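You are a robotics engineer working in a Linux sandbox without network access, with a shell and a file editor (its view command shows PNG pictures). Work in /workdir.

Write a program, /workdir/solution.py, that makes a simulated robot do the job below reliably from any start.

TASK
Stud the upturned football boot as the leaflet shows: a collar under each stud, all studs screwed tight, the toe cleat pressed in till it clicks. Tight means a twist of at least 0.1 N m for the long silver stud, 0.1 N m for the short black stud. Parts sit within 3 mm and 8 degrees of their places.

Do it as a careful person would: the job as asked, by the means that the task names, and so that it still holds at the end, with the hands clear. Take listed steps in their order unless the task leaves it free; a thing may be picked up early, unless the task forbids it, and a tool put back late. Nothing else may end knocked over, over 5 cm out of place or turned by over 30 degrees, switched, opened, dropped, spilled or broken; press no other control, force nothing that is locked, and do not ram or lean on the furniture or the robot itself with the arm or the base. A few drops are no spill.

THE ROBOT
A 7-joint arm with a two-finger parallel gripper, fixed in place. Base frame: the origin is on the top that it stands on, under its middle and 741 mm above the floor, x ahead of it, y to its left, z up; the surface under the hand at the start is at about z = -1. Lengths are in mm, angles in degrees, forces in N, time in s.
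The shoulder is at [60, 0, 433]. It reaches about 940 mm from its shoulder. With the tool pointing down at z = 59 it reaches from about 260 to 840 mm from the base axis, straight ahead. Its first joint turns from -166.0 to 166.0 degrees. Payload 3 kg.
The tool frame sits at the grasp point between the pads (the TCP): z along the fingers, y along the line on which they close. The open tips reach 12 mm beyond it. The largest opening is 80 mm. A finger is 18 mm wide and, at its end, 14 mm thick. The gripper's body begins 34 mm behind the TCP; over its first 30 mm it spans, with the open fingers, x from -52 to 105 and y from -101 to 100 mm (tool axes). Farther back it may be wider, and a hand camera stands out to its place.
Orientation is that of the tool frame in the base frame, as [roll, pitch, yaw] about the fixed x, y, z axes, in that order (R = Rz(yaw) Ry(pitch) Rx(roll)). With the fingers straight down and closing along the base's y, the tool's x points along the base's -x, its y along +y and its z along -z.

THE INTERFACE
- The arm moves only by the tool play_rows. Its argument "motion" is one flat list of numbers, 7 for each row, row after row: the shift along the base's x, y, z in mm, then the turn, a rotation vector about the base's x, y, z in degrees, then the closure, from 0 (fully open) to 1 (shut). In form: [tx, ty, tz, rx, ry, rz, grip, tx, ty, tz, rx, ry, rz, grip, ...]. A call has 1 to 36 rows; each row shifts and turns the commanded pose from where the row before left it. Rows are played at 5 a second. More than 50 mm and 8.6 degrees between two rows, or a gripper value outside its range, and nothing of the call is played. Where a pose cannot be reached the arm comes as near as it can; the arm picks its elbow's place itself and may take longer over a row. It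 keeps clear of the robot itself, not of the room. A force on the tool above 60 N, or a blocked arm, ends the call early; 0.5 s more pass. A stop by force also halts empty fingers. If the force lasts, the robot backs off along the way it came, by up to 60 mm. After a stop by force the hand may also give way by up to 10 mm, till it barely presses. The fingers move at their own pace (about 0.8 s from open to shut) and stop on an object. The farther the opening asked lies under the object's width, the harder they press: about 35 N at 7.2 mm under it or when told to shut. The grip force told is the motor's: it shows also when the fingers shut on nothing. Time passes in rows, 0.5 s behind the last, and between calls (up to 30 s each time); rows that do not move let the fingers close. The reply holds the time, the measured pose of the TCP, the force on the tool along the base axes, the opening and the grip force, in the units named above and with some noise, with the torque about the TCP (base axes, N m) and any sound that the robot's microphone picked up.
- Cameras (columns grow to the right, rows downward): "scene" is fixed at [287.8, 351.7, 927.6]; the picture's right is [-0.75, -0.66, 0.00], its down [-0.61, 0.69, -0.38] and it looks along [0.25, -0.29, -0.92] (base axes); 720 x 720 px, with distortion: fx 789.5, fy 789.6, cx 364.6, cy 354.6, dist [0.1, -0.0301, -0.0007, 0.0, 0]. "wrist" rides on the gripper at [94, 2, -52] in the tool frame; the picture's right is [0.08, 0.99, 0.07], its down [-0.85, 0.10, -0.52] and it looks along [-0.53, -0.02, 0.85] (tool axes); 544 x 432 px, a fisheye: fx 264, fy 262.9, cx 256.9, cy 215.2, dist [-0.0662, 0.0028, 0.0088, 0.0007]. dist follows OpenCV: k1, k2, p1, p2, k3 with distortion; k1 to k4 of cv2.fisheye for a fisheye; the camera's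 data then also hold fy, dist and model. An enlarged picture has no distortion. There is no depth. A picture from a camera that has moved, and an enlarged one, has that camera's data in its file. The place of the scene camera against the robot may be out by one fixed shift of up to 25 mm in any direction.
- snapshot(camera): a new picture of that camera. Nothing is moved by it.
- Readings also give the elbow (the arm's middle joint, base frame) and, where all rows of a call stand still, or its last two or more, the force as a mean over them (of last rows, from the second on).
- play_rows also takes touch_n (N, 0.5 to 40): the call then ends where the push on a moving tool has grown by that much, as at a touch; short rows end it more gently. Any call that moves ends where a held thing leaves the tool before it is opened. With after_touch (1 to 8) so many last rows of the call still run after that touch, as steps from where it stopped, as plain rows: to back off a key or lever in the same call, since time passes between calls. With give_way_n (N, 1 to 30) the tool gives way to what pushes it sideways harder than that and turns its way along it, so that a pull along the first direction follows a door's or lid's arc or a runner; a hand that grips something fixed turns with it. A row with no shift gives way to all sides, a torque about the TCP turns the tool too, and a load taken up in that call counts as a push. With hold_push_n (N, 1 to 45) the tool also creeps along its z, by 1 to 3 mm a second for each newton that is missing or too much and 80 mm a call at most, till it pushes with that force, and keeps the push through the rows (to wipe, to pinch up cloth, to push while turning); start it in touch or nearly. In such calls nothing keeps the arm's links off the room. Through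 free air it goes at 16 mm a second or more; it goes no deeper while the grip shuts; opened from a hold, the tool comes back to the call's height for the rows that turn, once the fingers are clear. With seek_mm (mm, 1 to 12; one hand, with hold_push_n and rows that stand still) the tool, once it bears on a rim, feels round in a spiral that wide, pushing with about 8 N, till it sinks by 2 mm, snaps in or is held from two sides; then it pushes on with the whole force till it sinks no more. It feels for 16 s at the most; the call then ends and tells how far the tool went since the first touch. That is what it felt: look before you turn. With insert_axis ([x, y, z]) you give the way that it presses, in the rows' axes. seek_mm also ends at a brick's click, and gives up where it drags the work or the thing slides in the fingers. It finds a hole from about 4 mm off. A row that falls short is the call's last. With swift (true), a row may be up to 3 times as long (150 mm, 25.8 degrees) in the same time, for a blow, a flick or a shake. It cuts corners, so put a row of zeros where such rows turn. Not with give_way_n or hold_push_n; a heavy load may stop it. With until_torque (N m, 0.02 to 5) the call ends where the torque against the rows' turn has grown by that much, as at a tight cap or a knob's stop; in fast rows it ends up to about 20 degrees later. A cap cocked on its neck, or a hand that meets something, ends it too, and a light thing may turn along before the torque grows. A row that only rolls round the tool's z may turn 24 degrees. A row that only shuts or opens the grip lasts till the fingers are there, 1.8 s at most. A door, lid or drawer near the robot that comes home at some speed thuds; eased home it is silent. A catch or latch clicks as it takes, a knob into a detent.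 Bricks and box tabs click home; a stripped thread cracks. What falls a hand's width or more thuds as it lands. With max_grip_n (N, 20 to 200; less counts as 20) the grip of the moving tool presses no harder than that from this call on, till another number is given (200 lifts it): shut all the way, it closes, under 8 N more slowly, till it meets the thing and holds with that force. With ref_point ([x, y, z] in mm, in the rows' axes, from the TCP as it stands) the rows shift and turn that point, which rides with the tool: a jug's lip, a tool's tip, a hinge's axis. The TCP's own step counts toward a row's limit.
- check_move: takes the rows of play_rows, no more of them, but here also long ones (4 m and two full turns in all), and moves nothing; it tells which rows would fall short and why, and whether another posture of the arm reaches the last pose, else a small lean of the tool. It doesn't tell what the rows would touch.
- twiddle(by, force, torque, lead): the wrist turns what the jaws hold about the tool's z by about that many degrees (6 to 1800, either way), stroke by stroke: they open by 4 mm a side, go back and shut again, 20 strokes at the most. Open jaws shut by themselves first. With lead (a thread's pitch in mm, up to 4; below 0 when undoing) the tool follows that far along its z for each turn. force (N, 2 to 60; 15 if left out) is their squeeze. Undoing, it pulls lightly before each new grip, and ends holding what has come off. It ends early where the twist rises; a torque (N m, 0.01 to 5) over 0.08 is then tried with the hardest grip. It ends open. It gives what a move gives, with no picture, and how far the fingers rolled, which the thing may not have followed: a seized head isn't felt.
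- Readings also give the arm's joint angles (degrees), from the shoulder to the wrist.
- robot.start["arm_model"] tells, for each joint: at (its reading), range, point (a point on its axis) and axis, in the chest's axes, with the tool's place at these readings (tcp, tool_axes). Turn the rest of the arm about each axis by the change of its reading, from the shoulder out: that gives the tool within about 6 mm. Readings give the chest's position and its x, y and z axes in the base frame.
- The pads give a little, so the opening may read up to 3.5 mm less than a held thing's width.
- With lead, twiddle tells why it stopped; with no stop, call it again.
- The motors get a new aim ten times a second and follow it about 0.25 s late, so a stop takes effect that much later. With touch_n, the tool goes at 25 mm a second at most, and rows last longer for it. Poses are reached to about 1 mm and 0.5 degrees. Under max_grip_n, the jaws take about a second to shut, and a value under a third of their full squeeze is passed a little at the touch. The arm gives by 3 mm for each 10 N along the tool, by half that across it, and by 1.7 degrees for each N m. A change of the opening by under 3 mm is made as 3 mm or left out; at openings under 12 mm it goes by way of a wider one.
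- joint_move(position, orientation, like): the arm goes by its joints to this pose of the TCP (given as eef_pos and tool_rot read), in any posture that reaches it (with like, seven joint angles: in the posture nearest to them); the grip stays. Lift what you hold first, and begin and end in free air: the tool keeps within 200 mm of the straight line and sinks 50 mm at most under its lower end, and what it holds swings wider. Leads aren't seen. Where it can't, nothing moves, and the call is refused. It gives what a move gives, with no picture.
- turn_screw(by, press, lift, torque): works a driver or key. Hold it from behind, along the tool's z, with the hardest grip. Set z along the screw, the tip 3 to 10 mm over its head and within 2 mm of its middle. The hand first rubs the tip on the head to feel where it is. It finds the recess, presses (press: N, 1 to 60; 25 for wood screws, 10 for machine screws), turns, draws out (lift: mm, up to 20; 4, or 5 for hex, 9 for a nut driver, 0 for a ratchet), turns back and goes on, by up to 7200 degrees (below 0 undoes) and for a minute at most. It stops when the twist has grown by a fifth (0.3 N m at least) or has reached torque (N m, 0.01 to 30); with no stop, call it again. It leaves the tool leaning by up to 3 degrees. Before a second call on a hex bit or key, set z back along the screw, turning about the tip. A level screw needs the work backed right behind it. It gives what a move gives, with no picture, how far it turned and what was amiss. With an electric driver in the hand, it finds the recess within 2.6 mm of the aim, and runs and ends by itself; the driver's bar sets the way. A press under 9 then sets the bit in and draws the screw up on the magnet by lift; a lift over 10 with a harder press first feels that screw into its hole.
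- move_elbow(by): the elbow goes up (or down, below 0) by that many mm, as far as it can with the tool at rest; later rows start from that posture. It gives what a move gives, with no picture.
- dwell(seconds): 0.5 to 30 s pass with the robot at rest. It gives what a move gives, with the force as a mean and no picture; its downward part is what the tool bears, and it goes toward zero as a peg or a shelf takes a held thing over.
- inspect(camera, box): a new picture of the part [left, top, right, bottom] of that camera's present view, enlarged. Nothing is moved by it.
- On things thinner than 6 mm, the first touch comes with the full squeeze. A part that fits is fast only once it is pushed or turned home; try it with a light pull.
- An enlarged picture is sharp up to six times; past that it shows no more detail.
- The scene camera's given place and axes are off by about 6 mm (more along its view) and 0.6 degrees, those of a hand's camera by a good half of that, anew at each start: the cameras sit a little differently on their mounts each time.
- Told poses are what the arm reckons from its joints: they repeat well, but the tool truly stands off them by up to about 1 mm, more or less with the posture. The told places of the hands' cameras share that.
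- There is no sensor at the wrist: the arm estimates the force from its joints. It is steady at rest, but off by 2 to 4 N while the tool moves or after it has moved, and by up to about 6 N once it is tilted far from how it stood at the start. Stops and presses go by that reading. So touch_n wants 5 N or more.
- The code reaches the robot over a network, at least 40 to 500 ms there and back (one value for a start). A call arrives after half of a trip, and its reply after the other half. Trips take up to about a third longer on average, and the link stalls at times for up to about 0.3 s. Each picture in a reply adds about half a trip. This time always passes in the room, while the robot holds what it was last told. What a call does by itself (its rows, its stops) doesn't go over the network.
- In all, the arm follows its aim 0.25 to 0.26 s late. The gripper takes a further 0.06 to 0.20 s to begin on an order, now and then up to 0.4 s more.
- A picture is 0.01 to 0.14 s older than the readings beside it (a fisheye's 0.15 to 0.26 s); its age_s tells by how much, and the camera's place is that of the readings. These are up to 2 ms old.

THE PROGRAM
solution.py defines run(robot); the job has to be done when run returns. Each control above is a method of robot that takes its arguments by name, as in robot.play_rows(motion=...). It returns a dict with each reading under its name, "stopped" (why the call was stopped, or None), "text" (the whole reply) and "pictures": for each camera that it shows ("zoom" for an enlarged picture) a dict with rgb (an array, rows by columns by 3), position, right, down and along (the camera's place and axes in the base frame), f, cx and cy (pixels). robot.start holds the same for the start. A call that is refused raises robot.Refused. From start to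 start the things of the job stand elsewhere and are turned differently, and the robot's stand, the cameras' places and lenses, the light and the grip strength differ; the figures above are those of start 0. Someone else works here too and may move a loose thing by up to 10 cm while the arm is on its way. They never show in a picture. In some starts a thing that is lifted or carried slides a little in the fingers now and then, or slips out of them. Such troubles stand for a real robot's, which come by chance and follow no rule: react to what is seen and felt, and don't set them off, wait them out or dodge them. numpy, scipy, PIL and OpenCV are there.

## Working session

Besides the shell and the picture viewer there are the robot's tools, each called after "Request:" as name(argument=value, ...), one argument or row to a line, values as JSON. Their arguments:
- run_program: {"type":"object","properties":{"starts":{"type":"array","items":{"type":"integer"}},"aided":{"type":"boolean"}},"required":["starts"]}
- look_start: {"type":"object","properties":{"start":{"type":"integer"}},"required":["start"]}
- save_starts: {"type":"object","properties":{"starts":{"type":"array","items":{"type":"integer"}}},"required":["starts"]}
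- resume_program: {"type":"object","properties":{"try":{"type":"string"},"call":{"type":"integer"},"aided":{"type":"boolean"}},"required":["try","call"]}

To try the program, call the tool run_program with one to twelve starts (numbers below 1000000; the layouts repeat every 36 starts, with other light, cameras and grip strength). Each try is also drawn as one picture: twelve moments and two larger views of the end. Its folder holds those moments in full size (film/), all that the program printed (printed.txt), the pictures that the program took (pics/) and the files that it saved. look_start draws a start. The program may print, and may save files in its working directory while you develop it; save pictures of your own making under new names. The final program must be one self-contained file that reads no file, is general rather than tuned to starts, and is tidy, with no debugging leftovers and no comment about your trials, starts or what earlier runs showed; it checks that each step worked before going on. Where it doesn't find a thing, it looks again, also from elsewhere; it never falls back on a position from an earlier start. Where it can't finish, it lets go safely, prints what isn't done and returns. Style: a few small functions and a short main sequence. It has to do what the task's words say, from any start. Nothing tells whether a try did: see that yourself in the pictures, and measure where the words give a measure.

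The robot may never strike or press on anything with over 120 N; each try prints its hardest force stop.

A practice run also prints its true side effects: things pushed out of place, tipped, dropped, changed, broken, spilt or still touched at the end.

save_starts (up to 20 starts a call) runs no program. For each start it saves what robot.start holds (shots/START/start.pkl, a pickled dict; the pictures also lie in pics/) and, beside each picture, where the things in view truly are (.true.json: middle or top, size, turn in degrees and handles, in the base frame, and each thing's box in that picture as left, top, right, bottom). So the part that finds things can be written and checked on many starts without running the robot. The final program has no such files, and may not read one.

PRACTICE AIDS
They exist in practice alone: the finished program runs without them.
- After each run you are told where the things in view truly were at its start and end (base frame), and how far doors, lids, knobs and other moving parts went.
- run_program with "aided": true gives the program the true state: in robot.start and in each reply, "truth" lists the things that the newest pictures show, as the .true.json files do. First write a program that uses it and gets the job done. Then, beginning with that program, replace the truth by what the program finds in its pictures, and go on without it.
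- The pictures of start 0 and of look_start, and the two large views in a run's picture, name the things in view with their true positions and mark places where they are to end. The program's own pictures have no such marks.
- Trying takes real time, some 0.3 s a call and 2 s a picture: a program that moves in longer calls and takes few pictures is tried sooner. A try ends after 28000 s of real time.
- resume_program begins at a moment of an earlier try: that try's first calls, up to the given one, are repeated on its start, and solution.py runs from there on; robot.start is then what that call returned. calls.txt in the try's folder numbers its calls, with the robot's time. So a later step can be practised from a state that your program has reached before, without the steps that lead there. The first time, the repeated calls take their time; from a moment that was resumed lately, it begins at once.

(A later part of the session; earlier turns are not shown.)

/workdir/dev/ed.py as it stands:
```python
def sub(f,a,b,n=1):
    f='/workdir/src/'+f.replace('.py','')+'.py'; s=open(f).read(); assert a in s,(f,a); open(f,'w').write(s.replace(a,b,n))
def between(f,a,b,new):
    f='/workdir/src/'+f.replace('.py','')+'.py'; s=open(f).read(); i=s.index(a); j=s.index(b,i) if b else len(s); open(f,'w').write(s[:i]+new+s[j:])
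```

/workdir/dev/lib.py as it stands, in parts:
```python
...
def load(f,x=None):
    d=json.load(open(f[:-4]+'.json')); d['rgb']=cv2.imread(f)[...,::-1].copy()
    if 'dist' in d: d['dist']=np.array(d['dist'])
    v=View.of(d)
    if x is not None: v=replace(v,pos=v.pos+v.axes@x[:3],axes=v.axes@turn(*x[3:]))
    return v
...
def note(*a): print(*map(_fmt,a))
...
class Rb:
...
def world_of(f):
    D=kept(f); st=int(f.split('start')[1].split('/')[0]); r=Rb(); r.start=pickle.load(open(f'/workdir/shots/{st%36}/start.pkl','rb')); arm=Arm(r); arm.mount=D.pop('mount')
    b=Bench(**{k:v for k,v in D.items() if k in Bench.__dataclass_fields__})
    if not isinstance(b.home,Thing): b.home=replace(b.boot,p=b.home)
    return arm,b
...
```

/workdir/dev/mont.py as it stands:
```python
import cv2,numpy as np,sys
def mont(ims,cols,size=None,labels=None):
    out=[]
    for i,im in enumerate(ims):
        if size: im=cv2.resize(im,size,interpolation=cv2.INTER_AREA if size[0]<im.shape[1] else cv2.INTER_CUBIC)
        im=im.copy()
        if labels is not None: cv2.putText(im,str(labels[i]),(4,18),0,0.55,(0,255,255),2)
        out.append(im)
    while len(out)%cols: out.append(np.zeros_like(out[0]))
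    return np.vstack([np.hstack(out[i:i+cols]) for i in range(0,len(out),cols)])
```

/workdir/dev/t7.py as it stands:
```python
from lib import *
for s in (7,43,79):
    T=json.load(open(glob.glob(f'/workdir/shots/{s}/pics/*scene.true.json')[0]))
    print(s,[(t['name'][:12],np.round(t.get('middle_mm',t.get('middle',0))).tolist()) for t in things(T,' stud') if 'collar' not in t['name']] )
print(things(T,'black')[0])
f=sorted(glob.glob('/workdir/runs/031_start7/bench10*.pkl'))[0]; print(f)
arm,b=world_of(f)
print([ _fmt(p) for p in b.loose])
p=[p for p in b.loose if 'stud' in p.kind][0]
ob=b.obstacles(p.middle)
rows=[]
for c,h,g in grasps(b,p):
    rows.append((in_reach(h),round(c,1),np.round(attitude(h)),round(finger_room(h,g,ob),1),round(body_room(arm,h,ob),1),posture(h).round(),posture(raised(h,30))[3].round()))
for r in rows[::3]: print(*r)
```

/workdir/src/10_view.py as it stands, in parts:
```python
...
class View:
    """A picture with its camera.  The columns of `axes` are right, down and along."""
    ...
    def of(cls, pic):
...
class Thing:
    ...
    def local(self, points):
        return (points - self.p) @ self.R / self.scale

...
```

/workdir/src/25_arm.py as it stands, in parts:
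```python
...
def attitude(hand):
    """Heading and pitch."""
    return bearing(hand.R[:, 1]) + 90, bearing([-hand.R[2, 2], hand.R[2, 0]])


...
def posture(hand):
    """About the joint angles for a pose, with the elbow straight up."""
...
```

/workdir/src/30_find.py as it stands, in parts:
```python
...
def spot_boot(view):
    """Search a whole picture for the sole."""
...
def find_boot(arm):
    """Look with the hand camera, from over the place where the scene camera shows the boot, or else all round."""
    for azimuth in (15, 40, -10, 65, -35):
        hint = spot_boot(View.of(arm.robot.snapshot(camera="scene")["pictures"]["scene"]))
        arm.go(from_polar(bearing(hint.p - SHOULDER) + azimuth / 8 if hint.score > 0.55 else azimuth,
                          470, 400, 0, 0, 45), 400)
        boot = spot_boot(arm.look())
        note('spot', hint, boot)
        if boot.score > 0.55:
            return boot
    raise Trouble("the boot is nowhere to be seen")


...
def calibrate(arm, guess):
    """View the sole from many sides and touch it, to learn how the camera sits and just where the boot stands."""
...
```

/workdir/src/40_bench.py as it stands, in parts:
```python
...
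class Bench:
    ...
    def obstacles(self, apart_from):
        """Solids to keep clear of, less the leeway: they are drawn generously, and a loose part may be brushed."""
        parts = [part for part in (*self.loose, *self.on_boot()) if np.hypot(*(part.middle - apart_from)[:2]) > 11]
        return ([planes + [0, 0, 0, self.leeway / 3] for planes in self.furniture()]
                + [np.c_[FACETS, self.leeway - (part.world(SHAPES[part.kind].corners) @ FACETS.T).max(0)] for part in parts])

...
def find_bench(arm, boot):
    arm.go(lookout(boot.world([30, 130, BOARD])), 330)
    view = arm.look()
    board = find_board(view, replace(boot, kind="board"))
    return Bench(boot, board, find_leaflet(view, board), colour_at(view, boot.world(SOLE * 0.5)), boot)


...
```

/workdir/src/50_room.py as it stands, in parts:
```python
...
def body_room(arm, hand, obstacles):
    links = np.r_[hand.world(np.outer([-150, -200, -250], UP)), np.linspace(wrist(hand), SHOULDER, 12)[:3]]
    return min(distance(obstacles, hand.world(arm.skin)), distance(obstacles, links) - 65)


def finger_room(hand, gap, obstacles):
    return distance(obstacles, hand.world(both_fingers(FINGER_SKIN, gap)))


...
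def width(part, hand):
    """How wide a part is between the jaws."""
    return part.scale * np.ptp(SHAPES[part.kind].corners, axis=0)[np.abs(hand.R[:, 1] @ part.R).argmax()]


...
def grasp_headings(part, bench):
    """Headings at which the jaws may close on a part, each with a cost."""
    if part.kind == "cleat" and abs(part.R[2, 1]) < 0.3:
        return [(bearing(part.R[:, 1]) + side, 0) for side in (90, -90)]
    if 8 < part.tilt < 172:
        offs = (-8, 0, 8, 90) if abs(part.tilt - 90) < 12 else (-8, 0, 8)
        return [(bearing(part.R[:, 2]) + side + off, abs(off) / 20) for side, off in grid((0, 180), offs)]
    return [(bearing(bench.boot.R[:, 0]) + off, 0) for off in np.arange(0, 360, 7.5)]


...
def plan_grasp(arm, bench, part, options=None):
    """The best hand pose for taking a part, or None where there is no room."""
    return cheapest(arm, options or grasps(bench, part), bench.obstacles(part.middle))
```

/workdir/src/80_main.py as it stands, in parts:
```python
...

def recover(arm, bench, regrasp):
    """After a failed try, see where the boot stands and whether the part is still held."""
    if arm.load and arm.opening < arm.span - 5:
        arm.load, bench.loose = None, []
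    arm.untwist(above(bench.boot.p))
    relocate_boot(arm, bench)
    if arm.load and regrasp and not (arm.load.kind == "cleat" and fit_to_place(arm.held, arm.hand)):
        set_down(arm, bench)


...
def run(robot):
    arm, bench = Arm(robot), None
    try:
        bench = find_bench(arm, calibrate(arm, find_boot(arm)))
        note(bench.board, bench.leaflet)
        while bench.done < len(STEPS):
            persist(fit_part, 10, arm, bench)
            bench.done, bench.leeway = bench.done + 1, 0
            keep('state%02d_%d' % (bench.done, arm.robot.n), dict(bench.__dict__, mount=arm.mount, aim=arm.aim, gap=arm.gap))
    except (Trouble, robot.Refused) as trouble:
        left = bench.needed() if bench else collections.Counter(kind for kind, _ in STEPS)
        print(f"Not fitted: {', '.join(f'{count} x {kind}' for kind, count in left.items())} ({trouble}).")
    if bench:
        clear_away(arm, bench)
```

```bash
cd /workdir/dev && sed -i "s/t.get('middle_mm',t.get('middle',0))).tolist())/t['centre']).tolist(),t['yaw'])/; s/print(\[ _fmt(p) for p in b.loose\])/note(b.loose)/" t7.py && python3 t7.py | cut -c1-400 | head -70
```

```text
7 [('long silver ', [314.0, -20.0, 16.0], -82.0), ('long silver ', [270.0, 63.0, 31.0], 119.0), ('short black ', [311.0, 47.0, 31.0], -132.0), ('short black ', [343.0, 60.0, 31.0], -88.0), ('short black ', [263.0, -12.0, 16.0], 135.0), ('short black ', [335.0, 15.0, 31.0], -123.0)]
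43 [('long silver ', [314.0, -20.0, 16.0], -82.0), ('long silver ', [270.0, 63.0, 31.0], 119.0), ('short black ', [311.0, 47.0, 31.0], -132.0), ('short black ', [343.0, 60.0, 31.0], -88.0), ('short black ', [263.0, -12.0, 16.0], 135.0), ('short black ', [335.0, 15.0, 31.0], -123.0)]
79 [('long silver ', [314.0, -20.0, 16.0], -82.0), ('long silver ', [270.0, 63.0, 31.0], 119.0), ('short black ', [311.0, 47.0, 31.0], -132.0), ('short black ', [343.0, 60.0, 31.0], -88.0), ('short black ', [263.0, -12.0, 16.0], 135.0), ('short black ', [335.0, 15.0, 31.0], -123.0)]
{'name': 'short black stud', 'centre': [311.0, 47.0, 31.0], 'size': [18.0, 16.0, 21.0], 'yaw': -132.0, 'tilt': 90, 'foot_top_z': [19.0, 42.0], 'box': [449, 279, 462, 293]}
/workdir/runs/031_start7/bench1031.pkl
[<cleat [338.82  91.44  27.24] yaw -179.5 tilt 54.2 s 1.0791 sc 0.49>, <black stud [265.84  -8.3   17.38] yaw -42.5 tilt 90.7 s 1.0791 sc 0.58>, <cleat [181.43 500.05  22.61] yaw -0.6 tilt 0.0 s 1.0791 sc 0.96>]
False 1.4 [220. -65.] -4.7 -68.3 [ -5.  61.   0. 164.   0. -91. -45.] 168.0
False 2.0 [220. -60.] -4.3 -69.7 [ -5.  58.   0. 167.   0. -87. -45.] 171.0
False 1.4 [220. -50.] -4.9 -73.4 [ -5.  55.   0. 169.   0. -80. -45.] 174.0
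False 7.5 [220. -40.] -4.8 -67.2 [ -3.  52.   0. 170.   0. -71. -43.] 175.0
False 7.2 [220. -30.] -5.0 -70.9 [ -4.  52.   0. 171.   0. -64. -44.] 175.0
False 7.2 [220. -25.] -4.9 -72.4 [ -4.  53.   0. 170.   0. -62. -44.] 175.0
False 7.1 [220. -20.] -5.0 -76.4 [ -4.  55.   0. 170.   0. -60. -44.] 175.0
False 7.1 [220. -15.] -3.5 -79.1 [ -4.  55.   0. 170.   0. -57. -43.] 175.0
False 7.1 [220. -10.] -4.8 -76.8 [ -3.  54.   0. 170.   0. -52. -43.] 175.0
False 7.0 [220.  -5.] -5.0 -68.6 [ -3.  52.   0. 170.   0. -46. -43.] 175.0
False 7.0 [220.   0.] -4.0 -58.6 [ -3.  49.   0. 170.   0. -39. -43.] 174.0
False 7.1 [220.   5.] -3.8 -47.8 [ -3.  46.   0. 170.   0. -32. -43.] 174.0
False 7.1 [220.  10.] -3.7 -36.0 [ -3.  43.   0. 169.   0. -24. -43.] 173.0
False 7.2 [220.  15.] -3.6 -21.8 [ -3.  40.   0. 168.   0. -17. -43.] 171.0
True 7.2 [220.  20.] -3.9 -7.0 [ -3.  39.   0. 166.   0. -10. -43.] 169.0
True 7.3 [220.  25.] -4.1 7.9 [ -3.  38.   0. 164.   0.  -3. -43.] 167.0
True 7.3 [220.  30.] -4.5 6.6 [ -3.  37.   0. 161.   0.   3. -42.] 165.0
True 7.4 [220.  35.] -4.9 1.3 [ -2.  38.   0. 158.   0.  10. -42.] 162.0
True 7.7 [220.  40.] -4.7 -4.1 [ -4.  39.   0. 156.   0.  14. -44.] 160.0
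True 7.5 [220.  50.] -4.7 -4.6 [ -3.  42.   0. 149.   0.  26. -43.] 152.0
True 7.7 [220.  55.] -4.5 -4.5 [ -3.  44.   0. 146.   0.  30. -43.] 150.0
True 7.6 [220.  65.] -5.3 -12.7 [ -2.  49.   0. 138.   0.  40. -42.] 142.0
True 7.8 [220.  70.] -5.2 -23.4 [ -3.  52.   0. 135.   0.  44. -43.] 139.0
True 7.6 [220.  80.] -5.2 -37.8 [ -3.  58.   0. 127.   0.  53. -43.] 131.0
True 7.9 [220.  85.] -5.2 -45.5 [ -3.  61.   0. 124.   0.  58. -43.] 128.0
False 1.0 [228. -65.] -3.4 -52.7 [ -5.  59.   0. 162.   0. -80. -53.] 167.0
False 1.7 [228. -60.] -3.2 -55.5 [ -5.  56.   0. 165.   0. -77. -53.] 170.0
False 1.0 [228. -50.] -4.9 -62.0 [ -5.  54.   0. 168.   0. -72. -53.] 173.0
False 7.1 [228. -40.] -4.8 -63.6 [ -3.  51.   0. 170.   0. -67. -51.] 175.0
False 6.8 [228. -30.] -5.0 -67.8 [ -4.  51.   0. 171.   0. -60. -52.] 175.0
False 6.8 [228. -25.] -4.9 -71.2 [ -4.  52.   0. 171.   0. -58. -52.] 175.0
False 6.7 [228. -20.] -5.0 -74.0 [ -4.  53.   0. 171.   0. -56. -52.] 175.0
False 6.7 [228. -15.] -3.5 -75.6 [ -4.  54.   0. 170.   0. -53. -52.] 175.0
False 6.7 [228. -10.] -4.8 -73.0 [ -3.  53.   0. 170.   0. -50. -51.] 175.0
False 6.6 [228.  -5.] -5.0 -66.9 [ -3.  51.   0. 170.   0. -45. -51.] 175.0
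False 6.6 [228.   0.] -3.5 -58.6 [ -3.  49.   0. 170.   0. -39. -51.] 174.0
False 6.7 [228.   5.] -3.4 -49.3 [ -3.  46.   0. 170.   0. -33. -51.] 174.0
False 6.7 [228.  10.] -3.5 -38.5 [ -3.  43.   0. 169.   0. -26. -51.] 173.0
False 6.8 [228.  15.] -3.6 -25.2 [ -3.  41.   0. 168.   0. -19. -51.] 172.0
True 6.8 [228.  20.] -3.9 -11.5 [ -3.  39.   0. 166.   0. -13. -51.] 170.0
True 6.9 [228.  25.] -4.1 2.5 [ -3.  38.   0. 164.   0.  -7. -51.] 168.0
True 6.9 [228.  30.] -4.5 6.6 [ -2.  38.   0. 162.   0.  -1. -50.] 166.0
True 7.0 [228.  35.] -4.9 1.3 [ -2.  38.   0. 160.   0.   4. -50.] 163.0
True 7.3 [228.  40.] -4.7 -4.1 [ -4.  39.   0. 157.   0.   8. -52.] 161.0
True 7.1 [228.  50.] -4.7 -4.6 [ -2.  42.   0. 151.   0.  19. -50.] 154.0
True 7.3 [228.  55.] -4.5 -4.5 [ -3.  44.   0. 148.   0.  22. -51.] 151.0
True 7.2 [228.  65.] -5.3 -12.7 [ -2.  49.   0. 140.   0.  32. -50.] 144.0
True 7.4 [228.  70.] -4.9 -23.4 [ -3.  52.   0. 137.   0.  35. -51.] 141.0
True 7.2 [228.  80.] -5.2 -48.2 [ -3.  58.   0. 129.   0.  43. -51.] 133.0
True 7.5 [228.  85.] -5.2 -49.5 [ -3.  61.   0. 126.   0.  47. -51.] 130.0
False 1.4 [236. -65.] -3.4 -48.2 [ -5.  57.   0. 160.   0. -68. -61.] 165.0
False 2.0 [236. -60.] -2.0 -39.7 [ -5.  54.   0. 163.   0. -66. -61.] 168.0
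False 1.4 [236. -50.] -2.5 -48.8 [ -5.  52.   0. 167.   0. -62. -61.] 171.0
False 7.5 [236. -40.] -4.8 -57.4 [ -3.  50.   0. 169.   0. -60. -59.] 174.0
False 7.2 [236. -30.] -5.0 -61.8 [ -4.  50.   0. 170.   0. -55. -60.] 175.0
False 7.2 [236. -25.] -4.9 -65.0 [ -4.  51.   0. 171.   0. -54. -60.] 175.0
False 7.1 [236. -20.] -5.0 -68.2 [ -4.  51.   0. 171.   0. -52. -60.] 175.0
False 7.1 [236. -15.] -3.5 -70.0 [ -4.  52.   0. 170.   0. -50. -60.] 175.0
False 7.1 [236. -10.] -4.8 -69.1 [ -3.  52.   0. 170.   0. -47. -59.] 175.0
False 7.0 [236.  -5.] -5.0 -65.0 [ -3.  51.   0. 170.   0. -44. -59.] 175.0
False 7.0 [236.   0.] -3.5 -58.6 [ -3.  49.   0. 170.   0. -39. -59.] 174.0
False 7.1 [236.   5.] -3.4 -50.9 [ -3.  46.   0. 170.   0. -34. -59.] 174.0
False 7.1 [236.  10.] -3.5 -41.3 [ -3.  44.   0. 169.   0. -28. -59.] 173.0
False 7.2 [236.  15.] -3.6 -29.3 [ -3.  42.   0. 168.   0. -22. -59.] 172.0
```

```bash
cd /workdir/dev && cat > e9.py <<'E'
from ed import *
sub('50_room','''        offs = (-8, 0, 8, 90) if abs(part.tilt - 90) < 12 else (-8, 0, 8)
''','''        offs = [-8, 0, 8] + [90] * (abs(part.tilt - 90) < 12) + [-50, -35, 35, 50] * (bench.leeway > 0)
''')
E
python3 e9.py; cat > t7.py <<'E'
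from lib import *
Rb.check_move=lambda s,**k:{'text':''}
for f in sorted(glob.glob('/workdir/runs/031_start7/bench1[01]*.pkl')):
    arm,b=world_of(f)
    for p in [p for p in b.loose if 'stud' in p.kind and p.p[0]<270 and p.p[1]<0]:
        h=plan_grasp(arm,b,p); ob=b.obstacles(p.middle)
        note(f[-14:],p,b.leeway,b.board.local(p.middle), h and (attitude(h),finger_room(h,width(p,h)+8,ob),body_room(arm,h,ob),posture(h).round(),width(p,h)))
E
python3 t7.py; ls ../runs/031_start7/state*; cat ../mk.sh; ls
```

```text
/bench1031.pkl <black stud [265.84  -8.3   17.38] yaw -42.5 tilt 90.7 s 1.0791 sc 0.58> 6.00 [ 263.82  -16.82 -103.4 ] [[97.95, 45.00], 1.03, 13.49, [ -4.  43.   0. 160.   0. -13.  78.], 20.40]
/bench1047.pkl <black stud [265.78  -9.46  17.15] yaw -43.4 tilt 86.4 s 1.0791 sc 0.57> 6.00 [ 264.75  -17.02 -103.3 ] [[95.21, 50.00], 2.03, 12.38, [ -5.  44.   0. 158.   0. -13.  80.], 20.40]
/bench1063.pkl <black stud [262.47 -13.78  20.88] yaw -132.4 tilt 180.0 s 1.0791 sc 0.54> 6.00 [ 265.92  -17.3  -104.1 ] [[99.83, 45.00], 0.98, 17.27, [ -5.  42.   0. 159.   0. -10.  75.], 18.45]
/bench1086.pkl <black stud [262.69 -12.85  20.88] yaw -72.5 tilt 180.0 s 1.0791 sc 0.51> 6.00 [ 265.06  -17.08 -104.1 ] [[99.85, 45.00], 0.98, 16.87, [ -5.  42.   0. 159.   0. -10.  76.], 15.98]
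/bench1107.pkl <black stud [266.38  -8.53  17.54] yaw -42.2 tilt 91.9 s 1.0791 sc 0.53> 6.00 [ 264.09  -16.27 -103.33] [[99.04, 45.00], 1.03, 15.51, [ -4.  43.   0. 159.   0. -12.  77.], 20.40]
/bench1123.pkl <black stud [265.89  -9.68  17.15] yaw -42.7 tilt 86.1 s 1.0791 sc 0.57> 6.00 [ 264.98  -16.9  -103.29] [[95.79, 50.00], 2.05, 12.40, [ -5.  44.   0. 157.   0. -13.  79.], 20.40]
/bench1139.pkl <black stud [261.59 -13.94  20.88] yaw -129.5 tilt 180.0 s 1.0791 sc 0.46> 6.00 [ 266.06  -18.12 -104.1 ] [[99.87, 45.00], 0.98, 16.95, [ -5.  42.   0. 159.   0. -10.  75.], 18.45]
/bench1162.pkl <black stud [262.56 -12.97  20.88] yaw -76.2 tilt 180.0 s 1.0791 sc 0.54> 6.00 [ 265.17  -17.21 -104.1 ] [[99.84, 45.00], 0.98, 16.85, [ -5.  42.   0. 159.   0. -10.  76.], 15.98]
/bench1183.pkl <black stud [266.03  -7.71  17.76] yaw -47.5 tilt 93.9 s 1.0791 sc 0.57> 6.00 [ 263.08  -16.83 -103.26] [[94.05, 50.00], 2.08, 12.43, [ -4.  45.   0. 158.   0. -15.  82.], 20.40]
7/bench119.pkl <black stud [262.3  -13.35  20.88] yaw -72.4 tilt 180.0 s 1.0791 sc 0.46> 0.00 [ 265.52  -17.45 -104.1 ] [[90.48, 50.00], 0.84, 10.42, [ -5.  45.   0. 159.   0. -19.  85.], 15.98]
../runs/031_start7/state01_143.pkl
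../runs/031_start7/state02_179.pkl
../runs/031_start7/state03_245.pkl
../runs/031_start7/state04_333.pkl
../runs/031_start7/state05_358.pkl
../runs/031_start7/state06_385.pkl
../runs/031_start7/state07_408.pkl
../runs/031_start7/state08_574.pkl
../runs/031_start7/state09_667.pkl
../runs/031_start7/state10_878.pkl
../runs/031_start7/state11_1008.pkl
#!/bin/bash
cd /workdir; cat src/*.py $1 dev/hook.py > solution.py; python3 -m py_compile solution.py && wc -l solution.py
ba0.py
base.py
dims.py
dims2.py
e1.py
e2.py
e3.py
e4.py
e5.py
e6.py
e7.py
e8.py
e9.py
ed.py
foot.py
g1.py
hook.py
lay.py
lay2.py
lg.sh
lib.py
mont.py
mz.py
ortho.py
sole.py
src_ctx3
t7.py
t_boot.py
t_cal.py
t_cal2.py
t_cl.py
t_cl2.py
t_cross.py
t_ex.py
t_fit.py
t_g.py
t_g2.py
t_hue.py
t_lay.py
t_plan.py
t_reg.py
t_sc.py
t_spot.py
t_sur.py
t_surv.py
t_thread.py
t_tint.py
t_wall.py
t_why.py
tr.py
truth.py
tw.py
x1.py
x10.py
x2.py
x3.py
x4.py
x5.py
x6.py
x7.py
x8.py
x9.py
```

```bash
cd /workdir/dev && cat > e9.py <<'E'
from ed import *
sub('80_main','def recover(','''def set_up(arm):
    """Find the boot and what stands round it, at the second try if need be."""
    with contextlib.suppress(Trouble):
        return find_bench(arm, calibrate(arm, find_boot(arm)))
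    note('TROUBLE set_up')
    return find_bench(arm, calibrate(arm, find_boot(arm)))


def recover(''')
sub('80_main','        bench = find_bench(arm, calibrate(arm, find_boot(arm)))\n        note','        bench = set_up(arm)\n        note')
sub('30_find','''    for azimuth in (15, 40, -10, 65, -35):
''','''    arm.gap = 80
    for azimuth in (15, 40, -10, 65, -35):
''')
E
python3 e9.py; cd ..; ./mk.sh; cd dev; python3 - <<'E'
from lib import *
for s in (32,1,22):
    S=pickle.load(open(f'/workdir/shots/{s}/start.pkl','rb'))
    note(spot_boot(View.of(S['pictures']['scene'])),spot_boot(View.of(S['pictures']['wrist'])))
note(spot_boot(load('/workdir/runs/031_start32/pics/009_wrist.png')))
E
```

```text
1556 solution.py
<boot [313.58 469.16 127.72] yaw -96.4 tilt 0.0 s 1.0300 sc 0.79> <boot [337.25 443.83 131.44] yaw -96.3 tilt 0.0 s 1.0600 sc 0.66>
<boot [556.62 253.06 129.58] yaw 6.1 tilt 0.0 s 1.0450 sc 0.92> <boot [517.32 693.69 114.7 ] yaw 28.4 tilt 0.0 s 0.9250 sc 0.31>
<boot [582.59 315.67 127.72] yaw 3.7 tilt 0.0 s 1.0300 sc 0.87> <boot [555.17 326.86 127.72] yaw 2.9 tilt 0.0 s 1.0300 sc 0.78>
<boot [335.18 443.19 131.44] yaw -96.0 tilt 0.0 s 1.0600 sc 0.91>
```

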